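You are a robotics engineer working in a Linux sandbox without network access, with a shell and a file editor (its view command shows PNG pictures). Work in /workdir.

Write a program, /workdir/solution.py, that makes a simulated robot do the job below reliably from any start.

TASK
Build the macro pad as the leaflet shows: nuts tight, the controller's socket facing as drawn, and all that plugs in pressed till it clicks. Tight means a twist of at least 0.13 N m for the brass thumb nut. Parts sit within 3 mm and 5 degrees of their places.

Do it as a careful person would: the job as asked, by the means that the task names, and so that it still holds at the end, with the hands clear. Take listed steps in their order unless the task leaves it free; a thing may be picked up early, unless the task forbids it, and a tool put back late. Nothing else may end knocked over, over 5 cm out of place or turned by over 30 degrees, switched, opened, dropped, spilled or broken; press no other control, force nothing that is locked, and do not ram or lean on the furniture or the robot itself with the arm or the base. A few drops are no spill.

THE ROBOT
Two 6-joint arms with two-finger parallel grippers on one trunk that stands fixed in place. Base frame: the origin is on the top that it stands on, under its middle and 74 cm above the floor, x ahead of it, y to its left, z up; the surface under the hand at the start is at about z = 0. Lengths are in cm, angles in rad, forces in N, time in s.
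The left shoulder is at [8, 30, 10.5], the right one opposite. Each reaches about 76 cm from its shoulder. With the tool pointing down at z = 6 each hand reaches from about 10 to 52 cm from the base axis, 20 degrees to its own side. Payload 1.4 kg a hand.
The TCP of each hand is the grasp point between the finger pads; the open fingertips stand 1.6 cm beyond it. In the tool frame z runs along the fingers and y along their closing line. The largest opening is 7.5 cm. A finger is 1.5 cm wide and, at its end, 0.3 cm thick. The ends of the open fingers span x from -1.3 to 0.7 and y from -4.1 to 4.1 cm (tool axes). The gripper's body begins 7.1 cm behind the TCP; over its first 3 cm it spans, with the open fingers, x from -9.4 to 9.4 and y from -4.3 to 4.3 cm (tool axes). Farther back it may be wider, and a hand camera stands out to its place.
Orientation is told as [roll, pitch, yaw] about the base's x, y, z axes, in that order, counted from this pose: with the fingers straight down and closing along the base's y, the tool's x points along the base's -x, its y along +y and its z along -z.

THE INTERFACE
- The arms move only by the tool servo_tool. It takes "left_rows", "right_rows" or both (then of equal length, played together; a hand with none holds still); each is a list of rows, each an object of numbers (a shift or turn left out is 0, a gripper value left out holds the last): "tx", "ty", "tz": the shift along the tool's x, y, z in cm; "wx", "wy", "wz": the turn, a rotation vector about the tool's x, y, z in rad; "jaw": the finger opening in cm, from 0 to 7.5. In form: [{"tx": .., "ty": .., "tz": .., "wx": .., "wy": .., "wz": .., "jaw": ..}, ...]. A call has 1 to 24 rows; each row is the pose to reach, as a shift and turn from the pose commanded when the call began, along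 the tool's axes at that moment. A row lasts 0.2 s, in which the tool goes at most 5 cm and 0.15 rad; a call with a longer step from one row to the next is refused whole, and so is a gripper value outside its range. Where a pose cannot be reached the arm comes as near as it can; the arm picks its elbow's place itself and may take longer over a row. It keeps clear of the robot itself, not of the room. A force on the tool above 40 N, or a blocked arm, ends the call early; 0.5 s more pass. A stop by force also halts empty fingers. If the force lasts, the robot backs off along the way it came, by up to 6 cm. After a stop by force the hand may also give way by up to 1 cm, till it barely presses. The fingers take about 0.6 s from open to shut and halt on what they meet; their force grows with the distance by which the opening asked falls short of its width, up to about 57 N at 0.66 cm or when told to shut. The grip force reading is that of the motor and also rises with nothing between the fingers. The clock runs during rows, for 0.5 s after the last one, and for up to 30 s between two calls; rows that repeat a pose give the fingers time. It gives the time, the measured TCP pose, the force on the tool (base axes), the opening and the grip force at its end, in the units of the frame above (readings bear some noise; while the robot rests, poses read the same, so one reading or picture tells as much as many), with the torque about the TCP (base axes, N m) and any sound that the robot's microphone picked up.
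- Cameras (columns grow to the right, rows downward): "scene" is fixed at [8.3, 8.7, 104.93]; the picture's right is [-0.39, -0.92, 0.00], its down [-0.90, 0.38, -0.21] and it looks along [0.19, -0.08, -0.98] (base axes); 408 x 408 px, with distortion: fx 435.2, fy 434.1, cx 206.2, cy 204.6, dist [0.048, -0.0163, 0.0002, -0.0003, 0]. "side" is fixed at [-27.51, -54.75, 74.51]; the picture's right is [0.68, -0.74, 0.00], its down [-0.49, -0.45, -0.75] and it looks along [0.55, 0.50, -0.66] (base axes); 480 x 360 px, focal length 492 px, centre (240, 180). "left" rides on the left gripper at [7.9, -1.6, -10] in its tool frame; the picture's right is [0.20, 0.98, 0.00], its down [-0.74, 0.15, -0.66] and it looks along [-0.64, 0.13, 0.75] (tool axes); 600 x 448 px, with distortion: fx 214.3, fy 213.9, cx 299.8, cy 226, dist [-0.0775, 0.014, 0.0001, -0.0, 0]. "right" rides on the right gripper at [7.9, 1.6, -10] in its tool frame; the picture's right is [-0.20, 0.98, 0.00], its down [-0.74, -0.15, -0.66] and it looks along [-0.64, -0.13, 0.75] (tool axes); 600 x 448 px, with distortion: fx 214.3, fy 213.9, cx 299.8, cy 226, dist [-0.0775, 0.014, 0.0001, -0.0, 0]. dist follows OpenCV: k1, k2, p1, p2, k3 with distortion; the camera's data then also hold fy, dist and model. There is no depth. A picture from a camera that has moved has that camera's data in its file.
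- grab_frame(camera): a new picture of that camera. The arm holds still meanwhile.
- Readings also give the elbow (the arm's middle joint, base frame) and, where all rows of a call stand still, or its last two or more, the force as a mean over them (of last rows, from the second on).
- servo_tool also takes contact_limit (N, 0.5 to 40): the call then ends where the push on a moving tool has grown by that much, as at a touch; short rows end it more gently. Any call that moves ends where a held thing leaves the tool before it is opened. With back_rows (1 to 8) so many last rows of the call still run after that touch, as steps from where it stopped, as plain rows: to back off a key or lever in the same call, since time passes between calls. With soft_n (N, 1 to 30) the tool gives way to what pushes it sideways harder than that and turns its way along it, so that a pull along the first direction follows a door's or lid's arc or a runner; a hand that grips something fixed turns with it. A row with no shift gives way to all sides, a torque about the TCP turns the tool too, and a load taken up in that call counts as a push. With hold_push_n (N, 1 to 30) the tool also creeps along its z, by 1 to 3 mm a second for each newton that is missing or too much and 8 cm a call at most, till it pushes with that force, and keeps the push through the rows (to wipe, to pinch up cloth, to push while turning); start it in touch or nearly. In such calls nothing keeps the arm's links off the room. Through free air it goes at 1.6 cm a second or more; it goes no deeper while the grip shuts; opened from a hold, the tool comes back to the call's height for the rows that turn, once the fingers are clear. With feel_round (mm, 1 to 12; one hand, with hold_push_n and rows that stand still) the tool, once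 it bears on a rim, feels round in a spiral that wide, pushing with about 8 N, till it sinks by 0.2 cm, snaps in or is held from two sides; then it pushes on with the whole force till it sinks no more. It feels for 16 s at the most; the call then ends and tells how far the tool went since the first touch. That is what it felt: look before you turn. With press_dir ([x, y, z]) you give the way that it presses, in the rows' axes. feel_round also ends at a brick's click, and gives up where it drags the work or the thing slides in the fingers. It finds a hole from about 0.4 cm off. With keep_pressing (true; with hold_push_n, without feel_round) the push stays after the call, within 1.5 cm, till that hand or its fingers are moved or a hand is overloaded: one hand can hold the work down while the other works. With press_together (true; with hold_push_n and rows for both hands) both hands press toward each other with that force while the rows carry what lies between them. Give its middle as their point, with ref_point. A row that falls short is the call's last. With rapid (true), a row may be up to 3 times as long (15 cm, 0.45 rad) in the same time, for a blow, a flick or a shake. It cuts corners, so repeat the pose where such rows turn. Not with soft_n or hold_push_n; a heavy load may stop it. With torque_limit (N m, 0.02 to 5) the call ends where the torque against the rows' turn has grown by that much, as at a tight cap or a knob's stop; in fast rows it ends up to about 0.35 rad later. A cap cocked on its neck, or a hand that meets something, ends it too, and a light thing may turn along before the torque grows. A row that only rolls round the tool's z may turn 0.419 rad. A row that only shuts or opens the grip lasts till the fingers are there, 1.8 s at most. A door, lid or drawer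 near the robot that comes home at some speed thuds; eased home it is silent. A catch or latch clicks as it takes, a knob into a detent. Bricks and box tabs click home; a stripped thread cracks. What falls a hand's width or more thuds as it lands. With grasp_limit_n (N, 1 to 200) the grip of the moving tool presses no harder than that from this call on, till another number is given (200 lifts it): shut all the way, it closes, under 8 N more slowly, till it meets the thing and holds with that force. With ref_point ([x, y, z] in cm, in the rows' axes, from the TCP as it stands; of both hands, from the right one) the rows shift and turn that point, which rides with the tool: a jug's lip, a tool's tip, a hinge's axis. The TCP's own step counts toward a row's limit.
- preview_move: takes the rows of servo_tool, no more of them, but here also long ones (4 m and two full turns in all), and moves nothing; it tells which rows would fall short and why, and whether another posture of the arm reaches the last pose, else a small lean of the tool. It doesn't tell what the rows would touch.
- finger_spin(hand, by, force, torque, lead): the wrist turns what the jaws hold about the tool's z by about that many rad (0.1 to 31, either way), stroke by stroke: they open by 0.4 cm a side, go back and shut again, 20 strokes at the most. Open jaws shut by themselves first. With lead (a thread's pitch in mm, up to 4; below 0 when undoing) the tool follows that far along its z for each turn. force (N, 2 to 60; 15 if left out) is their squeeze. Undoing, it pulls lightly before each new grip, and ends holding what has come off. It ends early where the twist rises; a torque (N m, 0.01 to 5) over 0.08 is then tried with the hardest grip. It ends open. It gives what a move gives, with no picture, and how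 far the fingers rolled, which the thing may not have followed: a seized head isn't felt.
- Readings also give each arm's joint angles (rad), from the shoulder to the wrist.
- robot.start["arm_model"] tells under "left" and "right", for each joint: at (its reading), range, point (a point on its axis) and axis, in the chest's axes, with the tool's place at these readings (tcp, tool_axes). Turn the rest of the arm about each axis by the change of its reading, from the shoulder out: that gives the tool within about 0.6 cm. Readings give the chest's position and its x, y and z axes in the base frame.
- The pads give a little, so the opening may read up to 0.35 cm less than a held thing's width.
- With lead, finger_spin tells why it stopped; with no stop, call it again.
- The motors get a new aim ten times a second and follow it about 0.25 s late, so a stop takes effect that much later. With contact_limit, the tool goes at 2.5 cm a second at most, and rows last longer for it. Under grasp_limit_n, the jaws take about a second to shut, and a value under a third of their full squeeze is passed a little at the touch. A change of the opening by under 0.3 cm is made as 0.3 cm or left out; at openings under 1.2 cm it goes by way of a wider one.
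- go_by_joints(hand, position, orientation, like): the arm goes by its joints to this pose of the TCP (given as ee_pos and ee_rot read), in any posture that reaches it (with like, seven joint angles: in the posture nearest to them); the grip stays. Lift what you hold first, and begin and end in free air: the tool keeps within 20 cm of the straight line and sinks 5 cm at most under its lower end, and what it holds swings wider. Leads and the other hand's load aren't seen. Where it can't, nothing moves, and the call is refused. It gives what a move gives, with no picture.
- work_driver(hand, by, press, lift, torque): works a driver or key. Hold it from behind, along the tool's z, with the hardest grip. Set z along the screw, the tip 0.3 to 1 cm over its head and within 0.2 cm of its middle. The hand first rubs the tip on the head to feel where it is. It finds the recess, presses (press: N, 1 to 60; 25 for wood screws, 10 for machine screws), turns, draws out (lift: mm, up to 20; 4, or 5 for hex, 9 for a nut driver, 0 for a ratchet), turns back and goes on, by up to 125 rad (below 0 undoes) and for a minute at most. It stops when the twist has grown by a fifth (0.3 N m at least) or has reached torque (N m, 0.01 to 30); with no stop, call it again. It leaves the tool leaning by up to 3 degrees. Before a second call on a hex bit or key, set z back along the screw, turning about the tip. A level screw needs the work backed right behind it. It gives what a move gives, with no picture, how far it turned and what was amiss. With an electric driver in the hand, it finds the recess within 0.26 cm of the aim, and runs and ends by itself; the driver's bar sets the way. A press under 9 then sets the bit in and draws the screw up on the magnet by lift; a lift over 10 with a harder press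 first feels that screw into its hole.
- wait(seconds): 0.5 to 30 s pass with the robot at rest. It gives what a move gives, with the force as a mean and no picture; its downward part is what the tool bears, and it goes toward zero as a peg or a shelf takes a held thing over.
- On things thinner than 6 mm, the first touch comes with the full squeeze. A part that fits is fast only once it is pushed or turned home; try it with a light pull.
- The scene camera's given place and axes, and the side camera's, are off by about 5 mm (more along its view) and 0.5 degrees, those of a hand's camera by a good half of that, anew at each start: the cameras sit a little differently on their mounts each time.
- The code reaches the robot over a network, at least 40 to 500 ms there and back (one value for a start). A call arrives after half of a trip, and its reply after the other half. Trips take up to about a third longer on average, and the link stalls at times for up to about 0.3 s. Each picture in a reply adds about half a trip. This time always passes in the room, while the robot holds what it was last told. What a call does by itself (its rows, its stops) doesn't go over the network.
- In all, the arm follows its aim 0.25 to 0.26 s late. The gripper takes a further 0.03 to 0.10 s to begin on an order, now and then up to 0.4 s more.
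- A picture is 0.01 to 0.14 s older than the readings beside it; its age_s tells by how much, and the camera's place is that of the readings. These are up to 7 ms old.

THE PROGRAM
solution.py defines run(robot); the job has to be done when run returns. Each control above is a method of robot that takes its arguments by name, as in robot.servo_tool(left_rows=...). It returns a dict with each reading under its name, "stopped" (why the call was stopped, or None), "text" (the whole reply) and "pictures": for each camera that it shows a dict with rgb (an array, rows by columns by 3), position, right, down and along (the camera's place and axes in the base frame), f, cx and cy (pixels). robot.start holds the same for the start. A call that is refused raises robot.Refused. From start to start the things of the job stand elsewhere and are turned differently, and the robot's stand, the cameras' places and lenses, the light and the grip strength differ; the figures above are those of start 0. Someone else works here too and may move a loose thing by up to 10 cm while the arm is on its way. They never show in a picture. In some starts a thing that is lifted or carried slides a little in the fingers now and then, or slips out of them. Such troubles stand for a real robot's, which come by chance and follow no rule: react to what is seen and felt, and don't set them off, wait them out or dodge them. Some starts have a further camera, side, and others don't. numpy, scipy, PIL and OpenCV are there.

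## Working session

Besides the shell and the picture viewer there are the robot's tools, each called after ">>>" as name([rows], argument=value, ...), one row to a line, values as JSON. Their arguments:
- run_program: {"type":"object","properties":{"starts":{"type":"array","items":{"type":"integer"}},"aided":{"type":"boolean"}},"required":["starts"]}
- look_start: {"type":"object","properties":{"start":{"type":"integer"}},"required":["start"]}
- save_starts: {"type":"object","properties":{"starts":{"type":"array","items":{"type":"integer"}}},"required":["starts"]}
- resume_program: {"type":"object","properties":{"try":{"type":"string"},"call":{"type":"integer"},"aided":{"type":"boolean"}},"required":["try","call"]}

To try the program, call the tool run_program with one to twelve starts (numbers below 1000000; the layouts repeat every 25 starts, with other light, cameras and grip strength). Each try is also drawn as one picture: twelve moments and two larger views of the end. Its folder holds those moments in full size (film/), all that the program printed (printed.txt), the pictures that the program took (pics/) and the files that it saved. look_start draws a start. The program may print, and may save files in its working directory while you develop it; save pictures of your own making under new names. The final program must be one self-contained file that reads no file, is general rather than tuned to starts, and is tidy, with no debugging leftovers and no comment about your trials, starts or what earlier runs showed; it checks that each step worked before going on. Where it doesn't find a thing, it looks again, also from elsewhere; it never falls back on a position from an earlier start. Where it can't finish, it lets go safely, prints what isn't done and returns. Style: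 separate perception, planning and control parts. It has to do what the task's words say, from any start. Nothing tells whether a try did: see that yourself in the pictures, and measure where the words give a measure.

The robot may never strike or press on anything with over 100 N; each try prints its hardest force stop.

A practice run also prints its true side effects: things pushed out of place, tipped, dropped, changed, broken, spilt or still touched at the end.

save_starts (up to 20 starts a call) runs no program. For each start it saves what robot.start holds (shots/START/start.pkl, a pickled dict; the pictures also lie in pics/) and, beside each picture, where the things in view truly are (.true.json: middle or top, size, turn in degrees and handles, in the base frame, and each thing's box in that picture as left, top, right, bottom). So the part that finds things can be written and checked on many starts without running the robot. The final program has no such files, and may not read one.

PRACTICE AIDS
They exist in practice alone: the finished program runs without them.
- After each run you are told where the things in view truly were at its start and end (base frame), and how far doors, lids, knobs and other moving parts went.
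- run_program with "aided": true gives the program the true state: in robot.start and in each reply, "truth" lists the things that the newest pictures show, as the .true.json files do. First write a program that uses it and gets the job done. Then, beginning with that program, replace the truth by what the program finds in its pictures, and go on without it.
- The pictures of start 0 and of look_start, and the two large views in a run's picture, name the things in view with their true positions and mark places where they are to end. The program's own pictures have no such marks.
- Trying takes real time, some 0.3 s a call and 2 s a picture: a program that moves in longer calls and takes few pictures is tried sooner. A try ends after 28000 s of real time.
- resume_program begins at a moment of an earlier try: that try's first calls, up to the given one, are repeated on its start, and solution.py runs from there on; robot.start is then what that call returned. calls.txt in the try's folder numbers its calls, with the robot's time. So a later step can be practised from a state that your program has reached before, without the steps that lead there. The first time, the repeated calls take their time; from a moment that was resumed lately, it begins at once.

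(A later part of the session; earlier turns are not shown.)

```bash
cd /workdir; cat src/00_head.py src/10_geometry.py src/20_kinematics.py src/25_kit.py
```

```text
"""Builds the macro pad of the leaflet.  Lengths are in cm, angles in rad."""
import functools
import itertools
import math

import cv2
import numpy as np
from scipy.spatial.transform import Rotation

# ================================================================ geometry

UP = np.array([0.0, 0.0, 1.0])
TOOL_DOWN = np.diag([-1.0, 1.0, -1.0])


def norm(v):
    return math.sqrt(np.dot(v, v))


def cross(a, b):
    return np.array([a[1] * b[2] - a[2] * b[1], a[2] * b[0] - a[0] * b[2], a[0] * b[1] - a[1] * b[0]])


def unit(v):
    return v / np.maximum(np.linalg.norm(v, axis=-1, keepdims=True), 1e-12)


def rotation(vector):
    return cv2.Rodrigues(np.asarray(vector, float))[0]


def turn_vector(matrix):
    return Rotation.from_matrix(matrix[:3, :3]).as_rotvec()


def pose(rot=np.eye(3), shift=(0, 0, 0)):
    out = np.eye(4)
    out[:3, :3], out[:3, 3] = rot, shift
    return out


def shifted(x=0.0, y=0.0, z=0.0):
    return pose(shift=(x, y, z))


def flat_pose(x=0.0, y=0.0, z=0.0, yaw=0.0):
    return pose(rotation(UP * yaw), (x, y, z))


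def twisted(twist):
    """The pose given by a shift and a rotation vector."""
    return pose(rotation(twist[3:]), twist[:3])


def twist_of(frame):
    return np.r_[frame[:3, 3], turn_vector(frame)]


def inverse(frame):
    return pose(frame[:3, :3].T, -frame[:3, :3].T @ frame[:3, 3])


def adjoint(frame):
    """Takes a small motion (shift, turn) from a frame's axes to its parent's."""
    turn, out = frame[:3, :3], np.zeros((6, 6))
    out[:3, :3] = out[3:, 3:] = turn
    out[:3, 3:] = np.cross(frame[:3, 3], turn.T).T
    return out


def carry(frame, points):
    return np.asarray(points, float) @ frame[:3, :3].T + frame[:3, 3]


def yaw_of(frame):
    return math.atan2(frame[1, 0], frame[0, 0])


def tilt_of(frame):
    return math.acos(np.clip(frame[2, 2], -1, 1))


def wrapped(angle, period=2 * math.pi):
    return (angle + period / 2) % period - period / 2


def tool_pose(position, yaw=0.0, pitch=0.0):
    return pose(rotation(UP * yaw) @ rotation([0, pitch, 0]) @ TOOL_DOWN, position)


def hand_yaw(hand):
    return math.atan2(-hand[0, 1], hand[1, 1])


def levelled(frame, height):
    return flat_pose(frame[0, 3], frame[1, 3], height, yaw_of(frame))


def blend(start, end, share):
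    """The pose a share of the way from one pose to another."""
    turn = rotation(share * turn_vector(start[:3, :3].T @ end[:3, :3]))
    return pose(start[:3, :3] @ turn, start[:3, 3] + share * (end[:3, 3] - start[:3, 3]))


# ================================================================ arm model

JOINTS = [0, 1, 3, 4, 5, 6]      # the third of the seven readings is a dummy


def angle_about(axis, start, end):
    start, end = start - axis * (axis @ start), end - axis * (axis @ end)
    return math.atan2(axis @ cross(start, end), start @ end)


class Chain:
    """Forward and inverse kinematics of one arm as its motors tell them."""

    def __init__(self, model, chest):
        self.rest = np.array(model["at"])[JOINTS]
        self.limits = np.array(model["range"])[JOINTS]
        self.axes = unit(np.array(model["axis"])[JOINTS])
        self.points = np.array(model["point"])[JOINTS] + chest
        axes = Rotation.from_matrix(np.array(model["tool_axes"]).T).as_matrix()
        self.tool = pose(axes, np.array(model["tcp"]) + chest)
        self.wrist = self.points[5] + self.axes[5] * (self.axes[5] @ (self.points[4] - self.points[5]))
        self.foot = self.points[0][:2]

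    def forward(self, joints):
        """The tool's pose, and each joint's axis and a point on it."""
        frame, axes, points = np.eye(4), [], []
        for axis, point, angle in zip(self.axes, self.points, joints - self.rest):
            axes.append(frame[:3, :3] @ axis)
            points.append(carry(frame, point))
            turn = rotation(axis * angle)
            frame = frame @ pose(turn, point - turn @ point)
        return frame @ self.tool, np.array(axes), np.array(points)

    def solve(self, target, stretch=False):
        """The elbow-up joint angles for a tool pose, limits aside; if it is too far, None or a stretched arm."""
        swing, hinge, _, _, nod, roll = self.axes
        base, shoulder, elbow, knuckle = self.points[:4]
        motion = target @ inverse(self.tool)
        wrist = carry(motion, self.wrist)
        q1 = angle_about(swing, self.wrist - base, wrist - base)
        back = rotation(-q1 * swing)
        wrist, turn = base + back @ (wrist - base), back @ motion[:3, :3]
        side = hinge @ cross(nod, roll)
        q5 = (math.asin(np.clip(hinge @ turn @ roll, -1, 1)) - math.asin(hinge @ roll)) * np.sign(side)
        pitch = angle_about(hinge, rotation(q5 * nod) @ roll, turn @ roll)
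        q6 = angle_about(roll, nod, rotation(-q5 * nod) @ rotation(-pitch * hinge) @ turn @ nod)
        span = wrist + rotation(pitch * hinge) @ (knuckle - self.wrist) - shoulder
        upper, fore = elbow - shoulder, knuckle - elbow
        cosine = (span @ span - upper @ upper - fore @ fore) / (2 * norm(upper) * norm(fore))
        if abs(cosine) > 1 and not stretch:
            return None
        q3 = math.acos(np.clip(cosine, -1, 1)) - angle_about(hinge, upper, fore)
        q2 = angle_about(hinge, upper + rotation(q3 * hinge) @ fore, span)
        joints = self.rest + [q1, q2, q3, pitch - q2 - q3, q5, q6]
        joints[[0, 5]] = wrapped(joints[[0, 5]])
        return joints

    def slack(self, joints):
        """How far each joint is from the nearer end of its range."""
        return np.minimum(joints - self.limits[:, 0], self.limits[:, 1] - joints)


class Body:
    """Where a hand and its camera truly are: the motors' readings with the errors found in pictures.

    The errors are, six numbers each: the readings' origin, the joints' zeros, the joints' sag and
    the camera's mount.
    """

    SPREAD = np.r_[[1.5] * 3, [0.02] * 3, [0.02] * 3, 0.06, 0.04, 0.05, [0.005] * 6, [0.05] * 3, [0.005] * 3]
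    MASSES = (1.0, 1.0, 0.5, 0.9)     # upper arm, forearm, wrist, hand (kg, roughly)

    def __init__(self, side, start):
        self.side = side
        self.chain = Chain(start["arm_model"][side], np.array(start["chest position"]))
        picture = start["pictures"][side]
        axes = Rotation.from_matrix(np.c_[picture["right"], picture["down"], picture["along"]])
        self.mount = inverse(read_pose(start, side)) @ pose(axes.as_matrix(), picture["position"])
        self.errors = np.zeros(len(self.SPREAD))

    def loads(self, joints):
        """The weight's torque on each joint (N m)."""
        tool, axes, points = self.chain.forward(joints)
        middles = [(points[1] + points[2]) / 2, (points[2] + points[3]) / 2, points[4], carry(tool, [-3, 0, -10])]
        torques = np.zeros(6)
        for last, middle, mass in zip((1, 2, 4, 5), middles, self.MASSES):
            torques[:last + 1] += (np.cross(middle - points, -UP * mass * 0.098) * axes).sum(1)[:last + 1]
        return torques

    def _origin(self):
        foot = shifted(*self.chain.foot)
        return foot @ twisted(self.errors[:6]) @ inverse(foot)

    def camera_in_hand(self):
        return twisted(self.errors[18:]) @ self.mount

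    def joints(self, reading):
        """The true joint angles at a reading of the tool's pose."""
        joints = self.chain.solve(self._origin() @ reading, stretch=True)
        return joints + self.errors[6:12] + self.errors[12:18] * self.loads(joints)

    def hand(self, reading):
        """The hand's true pose at a reading of the tool's pose."""
        return self.chain.forward(self.joints(reading))[0]

    def reading_for(self, hand):
        """What the tool's pose reads when the hand has this true pose."""
        joints = self.chain.solve(hand, stretch=True) - self.errors[6:12]
        unloaded = joints - self.errors[12:18] * self.loads(joints)
        unloaded = joints - self.errors[12:18] * self.loads(unloaded)
        return inverse(self._origin()) @ self.chain.forward(unloaded)[0]

    def slack(self, joints):
        """How far each joint is from the nearer end of its range, truly or by its reading."""
        return np.minimum(self.chain.slack(joints), self.chain.slack(joints - self.errors[6:12]))

    def posture(self, hand, least_slack=0.04):
        """The true joint angles for a pose of the hand; None if it is out of reach."""
        joints = self.chain.solve(hand)
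        return joints if joints is not None and self.slack(joints).min() > least_slack else None

    def leaning(self, hand, most=0.9):
        """The pose with the fingers leant outward as little as is needed to reach it; None if that won't do."""
        outward = unit(hand[:2, 3] - self.chain.foot)
        for lean in np.arange(0, most + 0.01, 0.05):
            leant = pose(rotation(lean * np.array([outward[1], -outward[0], 0])) @ hand[:3, :3], hand[:3, 3])
            if self.posture(leant, 0.02) is not None:
                return leant
        return None

    def arm_balls(self, joints):
        """Balls (x, y, z, radius) that fill the arm from its foot to its forearm."""
        _, _, points = self.chain.forward(joints)
        foot = np.r_[self.chain.foot, 3.0]
        links = ((foot, points[1], 3, 4.4), (points[1], points[2], 8, 3.8), (points[2], points[3], 8, 3.8))
        return np.array([np.r_[a + (b - a) * share, radius] for a, b, count, radius in links
                         for share in np.linspace(0, 1, count)])

    def hand_balls(self, joints):
        """Balls that fill the wrist, the gripper's body and the camera."""
        tool, _, points = self.chain.forward(joints)
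        lens = self.mount[:3, 3]
        local = [(x, y, -8.7, 2.0) for x in (-7.6, -4.4, -1.2) for y in (-3, 0, 3)] + [(-4.4, 0, z, 3.6) for z in (-12, -16)]
        local += [(*(lens + [0.3, 0, -0.8]), 2.0), (4, lens[1], -12.5, 1.6), (1, lens[1], -14, 1.6)]
        local = np.array(local, float)
        local[:, :3] = carry(tool, local[:, :3])
        return np.vstack([local, np.r_[points[4], 4.2], np.r_[points[3], 4.2], np.r_[(points[3] + points[4]) / 2, 4.2]])

    def error_twists(self, reading):
        """How each error moves the camera: one column each, a shift at the origin and a turn."""
        joints = self.joints(reading)
        tool, axes, points = self.chain.forward(joints)
        hinges = np.vstack([np.cross(points, axes).T, axes.T])
        return np.hstack([adjoint(shifted(*self.chain.foot)), hinges, hinges * self.loads(joints), adjoint(tool)])


def read_pose(reply, side):
    turn = Rotation.from_euler("xyz", reply[side + "_ee_rot"]).as_matrix()
    return pose(turn @ TOOL_DOWN, reply[side + "_ee_pos"])


# ================================================================ the kit, as the leaflet draws it

# The pad's axes: u runs from the controller to the knob, the USB socket faces +v, z is up.
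HALF_LENGTH, HALF_WIDTH = 10.0, 2.8
POST_U, POST_TOP = 8.8, 3.2
STICK_TOP = 1.2
CONTROLLER_U, KNOB_U = -5.8, 5.4
KEY_U = {"red": -3.25, "yellow": -1.35, "green": 0.55, "blue": 2.45}

# Colours, as ranges of brightness, warmth and greenness (see tones).
SHADES = {
    "grey": ((-1.0, 0.45), (0.11, 0.24), (-0.05, 0.03)),
    "white": ((0.05, 1.2), (0.14, 0.33), (-0.04, 0.04)),
    "cork": ((-0.6, 0.4), (0.62, 0.95), (0.0, 0.11)),
    "orange": ((-0.6, 0.4), (1.0, 1.9), (-0.1, 0.14)),
    "board": ((-1.3, 0.4), (-0.3, 0.25), (0.17, 1.0)),
    "black": ((-3.0, -0.85), (-0.2, 0.35), (-0.12, 0.1)),
    "neutral": ((-3.0, 2.0), (0.12, 0.3), (-0.13, 0.04)),
    "glare": ((0.6, 2.0), (0.15, 1.2), (-0.05, 0.3)),
    "red": ((-1.3, 0.8), (0.55, 1.7), (-0.7, -0.15)),
    "yellow": ((-1.2, 0.9), (0.6, 1.7), (0.15, 0.6)),
    "green": ((-1.4, 0.6), (-0.15, 0.25), (0.22, 0.8)),
    "blue": ((-1.4, 0.5), (-1.3, -0.25), (-0.16, 0.08)),
    "purple": ((-1.5, 0.3), (-0.2, 0.17), (-0.6, -0.13)),
}
NEUTRAL = np.array([0.0, 0.1, 0.0])      # between the table and what has no colour


def rim_samples(u, v, half_u, half_v, corner, inward=False):
    """Points (u, v) along a rounded rectangle, each with the direction that leads off the plate."""
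    rows = []
    for quarter in range(4):
        angle = quarter * math.pi / 2
        out, along = np.array([math.cos(angle), math.sin(angle)]), np.array([-math.sin(angle), math.cos(angle)])
        deep, long = (half_u, half_v) if quarter % 2 == 0 else (half_v, half_u)
        straight = long - max(corner, 0.25)
        if straight > 0.1:
            rows += [np.r_[out * deep + along * t, out] for t in np.linspace(-straight, straight, int(5 * straight) + 2)]
        for turn in (0.39, 1.18) if corner > 0.2 else ():
            slant = out * math.cos(turn) + along * math.sin(turn)
            rows.append(np.r_[out * (deep - corner) + along * (long - corner) + slant * corner, slant])
    return (np.array(rows) + [u, v, 0, 0]) * ([1, 1, -1, -1] if inward else 1)


class Plate:
    """A layer of the pad.  Its frame's origin is the middle of its top."""

    def __init__(self, name, shade, thickness, windows=(), marks=(), two_way=True, holed=True):
        self.name, self.shades, self.thickness, self.two_way = name, (shade,), thickness, two_way
        self.windows = list(windows)      # u, half length, half width
        self.marks = list(marks)          # the same, for things that stand on it
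        rims = [rim_samples(0, 0, HALF_LENGTH, HALF_WIDTH, 0.6)]
        rims += [rim_samples(u, 0, half_u, half_v, 0, True) for u, half_u, half_v in windows]
        rims += [rim_samples(u, 0, 0.3, 0.3, 0.3, True) for u in (-POST_U, POST_U) if holed]
        samples = np.vstack(rims)
        self.points, self.normals = (np.c_[samples[:, i:i + 2], np.zeros(len(samples))] for i in (0, 2))
        self.vague = 1.0 + (np.abs(np.abs(samples[:, 0]) - POST_U) + np.abs(samples[:, 1]) < 0.5)

    def outline(self, seen, rough):
        """Points on the rims; for each, the way off the plate in the picture, its flank's width and its vagueness."""
        pixels = seen(self.points)
        along = unit(seen(self.points + 0.02 * np.cross(UP, self.normals)) - pixels)
        across = np.c_[-along[:, 1], along[:, 0]]
        outward = ((seen(self.points + 0.02 * self.normals) - pixels) * across).sum(1) / 0.02
        across *= np.sign(outward)[:, None]
        flank = np.maximum(((seen(self.points - UP * self.thickness) - pixels) * across).sum(1), 0)
        points = self.points - np.outer(flank > 0, UP) * self.thickness * (1.0 if rough else 0.5)
        return [values[np.abs(outward) > 2.5] for values in (points, across, flank, self.vague)]

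    def covers(self, u, v):
        """Whether the plate's top is at these places."""
        inside = (np.abs(u) < HALF_LENGTH) & (np.abs(v) < HALF_WIDTH)
        for middle, half_u, half_v in self.windows + self.marks:
            inside &= (np.abs(u - middle) > half_u) | (np.abs(v) > half_v)
        return inside


BASE = Plate("base", "grey", 0.89, holed=False)
CORK = Plate("cork sheet", "cork", 0.2)
BOARD = Plate("circuit board", "board", 0.16, marks=[(CONTROLLER_U, 0.85, 1.6), (KNOB_U, 0.6, 0.6)], two_way=False)
SPACER = Plate("spacer", "white", 0.2, [(0, 7.15, 2.0)])
SWITCH_PLATE = Plate("switch plate", "white", 0.3, [(CONTROLLER_U, 1.0, 1.8), (KNOB_U, 0.75, 0.75)]
                     + [(u, 0.7, 0.7) for u in KEY_U.values()], two_way=False)
TOP_FRAME = Plate("top frame", "orange", 0.3, [(0, 7.15, 2.0)])
LAYERS = (BASE, CORK, BOARD, SPACER, SWITCH_PLATE, TOP_FRAME)
HALF_TURN = flat_pose(yaw=math.pi)


def slab(half_u, half_v, *heights, u=0.0, v=0.0):
    return np.array([(u + a * half_u, v + b * half_v, z) for z in heights for a in (-1, 1) for b in (-1, 1)])


def disc(radius, *heights):
    return np.array([(radius * math.cos(a), radius * math.sin(a), z) for z in heights
                     for a in np.linspace(0, 2 * math.pi, 24, endpoint=False)])


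class Part:
    """A small part.  Its frame's origin is the middle of its foot; its axes are the pad's once it is in place."""

    def __init__(self, name, shades, turns, body, trim=()):
        self.name, self.shades = name, shades      # the first shade is the body's
        self.turns = turns                         # in how many ways it looks the same; 0 if it is round
        self.corners = np.vstack(body)
        self.trim = trim                           # solids on the body that have another colour
        self.half_sizes = self.corners[:, :2].max(0)

    def outline(self, seen, rough):
        """The same as a plate's, along the part's silhouette."""
        pixels = seen(self.corners)
        loop = cv2.convexHull(pixels.astype(np.float32), returnPoints=False)[:, 0]
        loop = np.r_[loop, loop[0]]
        edges = np.diff(pixels[loop], axis=0)
        arc = np.r_[0, np.cumsum(np.linalg.norm(edges, axis=1))]
        places = (np.arange(40) + 0.5) * arc[-1] / 40
        points = np.stack([np.interp(places, arc, values) for values in self.corners[loop].T], 1)
        along = unit(edges)[np.clip(np.searchsorted(arc, places) - 1, 0, len(edges) - 1)]
        return points, np.c_[along[:, 1], -along[:, 0]], np.zeros(40), np.ones(40)


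NUT = Part("nut", ("yellow", "glare"), 0, [disc(0.87, 0.3, 1.23), disc(0.8, 1.3)], [disc(0.2, 1.3)])
KNOB = Part("knob", ("black", "neutral"), 0, [disc(1.0, 0, 1.48), disc(0.9, 1.58)])
CONTROLLER = Part("controller", ("blue",), 1, [slab(0.9, 1.7, 0.64, 0.8)],
                  [slab(0.42, 0.33, 0.8, 1.1, v=1.45)] + [slab(0.06, 0.8, 0.8, 1.2, u=u) for u in (-0.42, 0.42)]
                  + [slab(0.48, 0.06, 0.8, 1.2, v=v) for v in (-0.74, 0.74)])
DISPLAY = Part("display", ("purple", "neutral"), 2, [slab(0.74, 1.49, 0.57, 0.72), slab(0.62, 1.3, 0.98)],
               [slab(0.62, 1.3, 0.72, 0.98)])
SWITCHES = {colour: Part(colour + " switch", (colour,), 4, [slab(0.775, 0.775, 0.47, 0.57), slab(0.71, 0.71, 0.92),
                                                            slab(0.59, 0.59, 1.12)], [disc(0.17, 1.12, 1.5)])
            for colour in KEY_U}
CAPS = {colour: Part(colour + " keycap", (colour,), 4, [slab(0.875, 0.875, 0), slab(0.835, 0.835, 0.5),
                                                        slab(0.655, 0.655, 1.08)], [disc(0.38, 1.08)]) for colour in KEY_U}
PARTS = (NUT, KNOB, CONTROLLER, DISPLAY, *SWITCHES.values(), *CAPS.values())
```

```bash
cd /workdir; cat src/30_view.py src/32_plates.py
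```

```text
# ================================================================ perception: pictures

TABLE_RGB = np.array([95.0, 105.0, 115.0])      # every picture is balanced to give the table this colour

ROUND = np.linspace(0, 2 * math.pi, 16, endpoint=False)

# A finger, as corners of slices across it: x from, x to, thickness, z.
WIDE_OPEN, FINGERTIP = 7.5, 1.56
FINGER_SLICES = ((-0.55, 0.61, 0.28, FINGERTIP), (-2.53, 0.69, 0.65, -0.9), (-6.2, 0.8, 2.6, -5.3), (-7.0, 0.8, 2.6, -7.0))


def finger_corners(opening, side):
    return np.array([(x, side * (opening / 2 + y), z) for far, near, thick, z in FINGER_SLICES
                     for x in (far, near) for y in (0, thick)])


def box_corners(xs, ys, zs):
    return np.array([(x, y, z) for x in xs for y in ys for z in zs], float)


class Lens:
    def __init__(self, picture):
        self.focal = np.array([picture["f"], picture.get("fy", picture["f"])])
        self.middle = np.array([picture["cx"], picture["cy"]])
        self.bend = np.array(picture.get("dist", [0.0] * 5))[:2]
        self.height, self.width = picture["rgb"].shape[:2]

    def _stretch(self, flat):
        square = np.minimum((flat * flat).sum(-1, keepdims=True), 4.0)
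        return 1 + self.bend[0] * square + self.bend[1] * square ** 2

    def project(self, points):
        """Pixels of points in the camera's frame; what lies behind it lands far outside."""
        flat = points[..., :2] / np.maximum(points[..., 2:], 1e-2)
        return flat * self._stretch(flat) * self.focal + self.middle

    def rays(self, pixels):
        bent = (np.asarray(pixels, float) - self.middle) / self.focal
        flat = bent
        for _ in range(8):
            flat = bent / self._stretch(flat)
        return np.concatenate([flat, np.ones_like(flat[..., :1])], -1)


def sample(image, pixels, method=cv2.INTER_LINEAR, border=cv2.BORDER_REPLICATE):
    """The image's values at pixels of any array shape."""
    grid = np.clip(pixels, -1e4, 1e4).astype(np.float32)
    shape = grid.shape[:-1]
    if grid.ndim != 3:
        grid = grid.reshape(-1, 1, 2)
    return cv2.remap(image, grid, None, method, borderMode=border).reshape(shape + image.shape[2:])


def tones(rgb):
    """Brightness, warmth (red over blue) and greenness, as logarithms; the table's are all 0."""
    r, g, b = np.moveaxis(np.log((rgb + 10) / (TABLE_RGB + 10).astype(np.float32)), -1, 0)
    return np.stack([(r + g + b) / 3, r - b, g - (r + b) / 2], -1)


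def fill_hull(image, pixels, value):
    if len(pixels) > 2:
        corners = np.round(np.clip(pixels, -2000, 2000) * 8).astype(np.int32)
        cv2.fillConvexPoly(image, cv2.convexHull(corners), value, shift=3)


def beside_gripper(lens, body, opening):
    """The pixels of a hand's camera that its own gripper leaves free."""
    to_camera = inverse(body.camera_in_hand())
    solids = [box_corners((-8, -0.1), (-4.7, 4.7), (-6.9, -9.5)), box_corners((-8, -1), (-4, 4), (-9, -15))]
    for side in (-1, 1):
        corners = finger_corners(opening, side)
        solids += [corners[i:i + 8] for i in (0, 4, 8)]
    free = np.ones((lens.height, lens.width), np.uint8)
    for corners in solids:
        fill_hull(free, lens.project(carry(to_camera, corners)), 0)
    return free


class View:
    """A picture of a hand's camera, with the arm's state when it was taken."""

    def __init__(self, picture, body, reading, opening, robot_balls=(), last_table=TABLE_RGB):
        self.body, self.reading, self.opening = body, reading, opening
        self.lens = Lens(picture)
        self.raw = picture["rgb"]
        self.robot_balls = robot_balls
        self.update()
        self.mask_robot()
        self.table = self._table_colour(last_table)

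    def update(self):
        """Takes up the arm's latest calibration."""
        self.hand = self.body.hand(self.reading)
        self.camera = self.hand @ self.body.camera_in_hand()

    def mask_robot(self):
        self.free = beside_gripper(self.lens, self.body, self.opening)
        self.forget()
        for ball in self.robot_balls:
            middle = carry(inverse(self.camera), ball[:3])
            if middle[2] > 0.3 * ball[3] and norm(middle) > 1.2 * ball[3]:
                first = unit(cross(middle, [1.0, 0.1, 0]))
                second = unit(cross(middle, first))
                rim = middle + ball[3] * (np.outer(np.cos(ROUND), first) + np.outer(np.sin(ROUND), second))
                fill_hull(self.free, self.lens.project(rim[rim[:, 2] > 0.5]), 0)

    def mask_solid(self, corners):
        """Leaves out what a convex thing hides."""
        fill_hull(self.free, self.project(corners), 0)
        self.forget("clearance")

    def _table_colour(self, last):
        small = cv2.resize(self.raw, None, fx=0.25, fy=0.25, interpolation=cv2.INTER_AREA).astype(float) + 1
        rgb = small[cv2.resize(self.free, small.shape[1::-1], interpolation=cv2.INTER_NEAREST) > 0]
        blue = np.log(rgb[:, 2] / rgb[:, 0])
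        green = np.log(rgb[:, 1]) - np.log(rgb[:, 0] * rgb[:, 2]) / 2
        like = (blue > 0.07) & (blue < 0.42) & (np.abs(green - 0.01) < 0.07) & (rgb[:, 1] > 45)
        if like.mean() < 0.08:
            return last
        counts, bins = np.histogram(blue[like], np.arange(0.07, 0.43, 0.01))
        usual = bins[np.convolve(counts, np.ones(5), "same").argmax()] + 0.005
        return np.median(rgb[like & (np.abs(blue - usual) < 0.03)], 0)

    def rgb(self):
        return cv2.GaussianBlur(self.raw.astype(np.float32), (0, 0), 0.7) * (TABLE_RGB / self.table).astype(np.float32)

    def tones(self):
        return tones(cv2.GaussianBlur(self.rgb, (0, 0), 0.7))

    def clearance(self):
        """Each pixel's distance from the gripper and from the picture's border."""
        framed = cv2.copyMakeBorder(self.free, 1, 1, 1, 1, cv2.BORDER_CONSTANT, value=0)
        return cv2.distanceTransform(framed, cv2.DIST_L2, 3)[1:-1, 1:-1]

    def bare(self):
        """The pixels that show bare table."""
        return cv2.erode((table_like(self.tones) & (self.clearance > 3)).astype(np.uint8), np.ones((2, 2)))

    def forget(self, *names):
        """Frees the working copies of the picture; they are made again when needed."""
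        for name in names or ("rgb", "tones", "clearance"):
            self.__dict__.pop(name, None)

    def project(self, points):
        return self.lens.project(carry(inverse(self.camera), points))

    def shows(self, pixels, margin=2.0):
        return sample(self.clearance, pixels, cv2.INTER_NEAREST, cv2.BORDER_CONSTANT) > margin

    def on_plane(self, pixels, height):
        """Where the rays through these pixels meet a level plane; far away if they do not."""
        rays, eye = self.lens.rays(pixels) @ self.camera[:3, :3].T, self.camera[:3, 3]
        return eye + rays * (height - eye[2]) / np.minimum(rays[..., 2:], -1e-3)

    def sharpness(self, points):
        return level_sharpness(self.lens, self.camera, points)


def finger_rims(opening):
    """Points along the outlines of both fingertips as the hand's camera sees them, and the outlines' directions."""
    points, ways = [], []
    for side in (-1, 1):
        corners = finger_corners(opening, side)[[7, 3, 2, 0, 4]]
        for start, end, count in zip(corners, corners[1:], (8, 3, 3, 8)):
            points += [start + share * (end - start) for share in np.linspace(0.2, 0.8, count)]
            ways += [side * (end - start)] * count
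    return np.array(points), np.array(ways)


def camera_shift(views):
    """How far a hand's camera is from its stated place, judged by where its views show the fingertips."""
    grey = np.median([view.rgb.mean(-1) for view in views], 0).astype(np.float32)
    points, ways = finger_rims(views[0].opening)
    shift = np.zeros(3)

    def seen(local):
        return views[0].lens.project(carry(inverse(views[0].body.mount), local - shift))

    for reach in (9, 7, 4, 2, 2):
        pixels, offsets = seen(points), np.arange(-reach, reach + 0.1, 0.25)
        along = unit(seen(points + 0.01 * ways) - pixels)
        across = np.c_[-along[:, 1], along[:, 0]]
        profiles = sample(grey, pixels[:, None] + across[:, None] * offsets[:, None], cv2.INTER_CUBIC)
        gaps = offsets[np.gradient(profiles, axis=1).argmax(1)]
        effect = np.stack([((seen(points - 1e-3 * axis) - pixels) * across).sum(1) / 1e-3 for axis in np.eye(3)], 1)
        step = np.zeros(3)
        for _ in range(5):
            weighed = effect.T / ((reach / 6) ** 2 + (gaps - effect @ step) ** 2)
            step = np.linalg.solve(weighed @ effect + np.eye(3) / 0.3 ** 2, weighed @ gaps - shift / 0.3 ** 2)
        shift = shift + step
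    return shift


def level_sharpness(lens, camera, points):
    """Pixels per cm with which a camera sees a level surface at these points."""
    local = carry(inverse(camera), points)
    return lens.focal[0] * np.sqrt(np.abs(camera[2, 3] - points[..., 2]) / np.maximum(local[..., 2], 1.0) ** 3)


def table_like(tone):
    """Bare table, shadows included."""
    light, warm, green = np.moveaxis(tone, -1, 0)
    return (np.abs(warm) < 0.085) & (np.abs(green) < 0.055) & (light > -0.6) & (light < 0.4)


class Grid:
    """Cells over the table; rows run along x, columns along y."""

    def __init__(self, step, xs=(-8, 64), ys=(-100, 50)):
        self.step, self.corner = step, np.array([xs[0], ys[0]], float)
        self.x, self.y = np.meshgrid(np.arange(*xs, step), np.arange(*ys, step), indexing="ij")
        self.shape = self.x.shape

    def points(self, height):
        return np.stack([self.x, self.y, np.full(self.shape, float(height))], -1)

    def pixels(self, points):
        return ((np.asarray(points)[..., :2] - self.corner) / self.step)[..., ::-1]

    def place(self, pixels):
        return np.asarray(pixels, float)[..., ::-1] * self.step + self.corner


def mosaic(views, grid, height):
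    """The views' colours on a level plane, each cell from the view that shows it best, and how well."""
    points = grid.points(height)
    rgb, best = np.zeros(grid.shape + (3,), np.float32), np.zeros(grid.shape, np.float32)
    for view in views:
        pixels = view.project(points)
        worth = view.sharpness(points) * view.shows(pixels, 4)
        worth *= (view.camera[2, 3] - height) / np.linalg.norm(points - view.camera[:3, 3], axis=-1)
        better = worth > best
        rgb[better], best[better] = sample(view.rgb, pixels)[better], worth[better]
    return rgb, best


# ================================================================ perception: plates

TONE_BLUR = np.array([0.12, 0.04, 0.04], np.float32)
EDGE_MIX = np.array([[0.33, 0.33, 0.33], [1.0, 0, -0.85], [-0.6, 1.1, -0.5]], np.float32).T


def likeness(tone, *shades):
    """How well tones match any of these shades, from 0 to 1."""
    ranges = [np.array(SHADES[shade], np.float32).T for shade in shades]
    beyond = [np.maximum(np.maximum(low - tone, tone - high), 0) / TONE_BLUR for low, high in ranges]
    return np.exp(-0.5 * np.min([(far * far).sum(-1) for far in beyond], 0))


def steps_along(profiles, width):
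    """At each place of the profiles, the mean over the samples before it less that over those after it."""
    kernel = np.r_[np.ones(width), 0, -np.ones(width)].astype(np.float32) / width
    return cv2.filter2D(profiles, -1, kernel[None], borderType=cv2.BORDER_REPLICATE)


def trace_rims(view, thing, frame, reach):
    """Looks for a thing's rims within reach (pixels) of where its pose puts them.

    Gives, for the samples that the view shows: how the pose moves each across its rim, how far it
    is from the rim in the picture, that distance's spread (infinite where no rim is seen).
    """
    to_camera = inverse(view.camera) @ frame

    def seen(local):
        return view.lens.project(carry(to_camera, local))

    points, across, flank, vague = thing.outline(seen, reach >= 4)
    pixels = seen(points)
    keep = view.shows(pixels, 3) if len(points) else np.zeros(0, bool)
    if keep.sum() < 4:
        return np.zeros((0, 6)), np.zeros(0), np.zeros(0)
    points, pixels, across, flank, vague = (values[keep] for values in (points, pixels, across, flank, vague))

    pitch = 0.5 if reach < 4 else 1.0
    offsets = np.arange(-math.ceil(reach / pitch) - 4, math.ceil(reach / pitch) + 5) * pitch
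    line = pixels[:, None] + across[:, None] * offsets[:, None]
    rgb = sample(view.rgb, line)
    step = steps_along(likeness(tones(rgb), *thing.shades), 4)
    if reach < 4:
        slope = np.linalg.norm(steps_along(rgb @ EDGE_MIX, 1), axis=-1)
        worth = slope * np.clip(cv2.dilate(step, np.ones((1, 5))) / 0.3, 0, 1) / 3.0
    else:
        worth = step * 3.0 * np.exp(-0.5 * (offsets / reach) ** 2)
    worth = worth * view.shows(line, 2)
    rows, best = np.arange(len(worth)), worth[:, 4:-4].argmax(1) + 4
    before, peak, after = (worth[rows, best + i] for i in (-1, 0, 1))
    found = (peak > 1.0) & (peak >= before) & (peak >= after)
    gaps = offsets[best] + pitch * 0.5 * (before - after) / np.minimum(before - 2 * peak + after, -1e-6)
    spreads = (0.3 + 1.0 / np.maximum(peak, 1.0) + 1.2 * flank) if reach < 4 else reach / 4 + flank / 2
    moves = np.stack([((seen(points + 1e-3 * axis) - pixels) * across).sum(1) / 1e-3 for axis in np.eye(3)], 1)
    return np.hstack([moves, np.cross(points, moves)]), np.where(found, gaps, 0), np.where(found, spreads * vague, np.inf)


def rim_equations(effect, gaps, spreads, prior_firm, prior_pull):
    """Normal equations of the rim samples, with those that disagree with the rest weighed down."""
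    step = np.zeros(6)
    for _ in range(4):
        weights = 1 / (spreads ** 2 + (gaps - effect @ step) ** 2)
        weights *= 1 / (1 + ((gaps - effect @ step) / (3 * spreads)) ** 2)
        firm, pull = effect.T @ (effect * weights[:, None]), -effect.T @ (weights * gaps)
        step = -np.linalg.solve(firm + prior_firm, pull + prior_pull)
    agreeing = np.isfinite(spreads) & (np.abs(gaps - effect @ step) < 2 * spreads)
    return firm, pull, step, agreeing


def fit_rims(views, thing, start, spread, reaches):
    """A thing's pose near a guess; the last normal equations; how many samples agree, and of how many."""
    frame, prior = start, np.diag(np.asarray(spread, float) ** -2)
    for reach in reaches:
        traces = [trace_rims(view, thing, frame, reach) for view in views]
        effect, gaps, spreads = (np.concatenate(part) for part in zip(*traces))
        firm, pull, step, agreeing = rim_equations(effect, gaps, spreads, prior, prior @ twist_of(inverse(start) @ frame))
        frame = frame @ twisted(step)
    return frame, firm, pull + firm @ step, int(agreeing.sum()), len(agreeing)


class Sighting:
    """What one view tells about a plate's pose relative to its camera."""

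    def __init__(self, view, plate, guess, spread, reaches=(6, 3, 2, 2)):
        self.view = view
        self.frame, firm, pull, self.agreeing, self.shown = fit_rims([view], plate, guess, spread, reaches)
        self.relative = inverse(view.camera) @ self.frame
        into_plate = adjoint(inverse(self.frame) @ view.hand)
        noise = into_plate @ np.diag(VIEW_NOISE ** 2) @ into_plate.T
        loosen = np.linalg.inv(np.eye(6) + firm @ noise)
        self.firm, self.pull = loosen @ firm, loosen @ pull

    @property
    def good(self):
        return self.agreeing >= 30 and self.agreeing > 0.45 * self.shown

    def linearised(self, frame):
        gap = twist_of(inverse(self.view.camera @ self.relative) @ frame)
        weight = 1 / (1 + gap @ self.firm @ gap / 12)
        return weight * self.firm, weight * (self.firm @ gap + self.pull)


def match_plate(plate, grid, evidence):
    """The level poses (x, y, yaw) at which a plate best covers the evidence for it, with their scores."""
    span = np.arange(-28, 29) * grid.step
    x, y = np.meshgrid(span, span, indexing="ij")
    best, turns = np.full(grid.shape, -9.0, np.float32), np.zeros(grid.shape)
    for yaw in np.arange(0, math.pi if plate.two_way else 2 * math.pi, math.pi / 36):
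        u, v = x * math.cos(yaw) + y * math.sin(yaw), y * math.cos(yaw) - x * math.sin(yaw)
        top = plate.covers(u, v)
        beside = ~top & (np.abs(u) < HALF_LENGTH + 1.0) & (np.abs(v) < HALF_WIDTH + 1.0)
        kernel = top / top.sum() - 0.8 * beside / beside.sum()
        score = cv2.filter2D(evidence, -1, kernel.astype(np.float32), borderType=cv2.BORDER_CONSTANT)
        turns[score > best] = yaw
        best = np.maximum(best, score)
    peaks = np.argwhere((best == cv2.dilate(best, np.ones((13, 13)))) & (best > 0.2))
    found = [(float(best[i, j]), (grid.x[i, j], grid.y[i, j], turns[i, j])) for i, j in peaks]
    return sorted(found, reverse=True)


def best_views(views, frame, count):
    """The views that show most of a plate, and most sharply."""
    marks = carry(frame, [(u, v, 0) for u in (-10, -5, 0, 5, 10) for v in (-2.8, 2.8)])
    worth = [(np.minimum(view.sharpness(marks), 12) * view.shows(view.project(marks), 4)).sum() for view in views]
    return [views[i] for i in np.argsort(worth)[::-1][:count] if worth[i] > 20]


def lift_plate(views, plate, place):
    """A plate's full pose from its level pose in a mosaic, and the share of its rims that is seen."""
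    height = plate.thickness + (0 if plate is BASE else STICK_TOP)
    level = flat_pose(place[0], place[1], height, place[2])
    views, fits = best_views(views, level, 5), []
    leans = [(0, 0)] if plate is BASE else [(0, 0), (0.25, 0), (-0.25, 0), (0, 0.08), (0, -0.08)]
    spread = [2, 2, 0.2, 0.03, 0.02, 0.2] if plate is BASE else [2, 2, 0.7, 0.15, 0.08, 0.2]
    for lean in leans if views else ():
        frame, _, _, agreeing, shown = fit_rims(views, plate, level @ twisted([0, 0, 0, *lean, 0]), spread, (12, 10, 7, 5, 3, 3))
        fits.append((agreeing / max(shown, 60), frame))
        if fits[0][0] > 0.8:
            break
    return max(fits, key=lambda fit: fit[0], default=(0.0, level))


def find_plates(views, plates, allowed, taken):
    """For each plate that is found: its pose and the share of its rims that is seen."""
    grid = Grid(0.4, (-8, 60), (-92, 40))
    rgb, worth = mosaic(views, grid, 1.2)
    tone, found = tones(rgb), {}
    for plate in plates:
        evidence = (likeness(tone, *plate.shades) * (worth > 1) * allowed(grid.x, grid.y)).astype(np.float32)
        matches = match_plate(plate, grid, evidence)
        fits = [lift_plate(views, plate, place) + (score,) for score, place in matches[:3] if score > 0.5 * matches[0][0]]
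        others = list(taken) + [frame for frame, _ in found.values()]
        fits = [fit for fit in fits if not any(same_place(fit[1], other) for other in others)]
        if fits:
            share, frame, _ = max(fits, key=lambda fit: fit[0] + 0.5 * fit[2])
            found[plate] = frame, share
    return found


def same_place(first, second):
    gap = twist_of(inverse(first) @ second)
    return norm(gap[:2]) < 1.5 and abs(wrapped(yaw_of(first) - yaw_of(second), math.pi)) < 0.1 and abs(gap[2]) < 0.12
```

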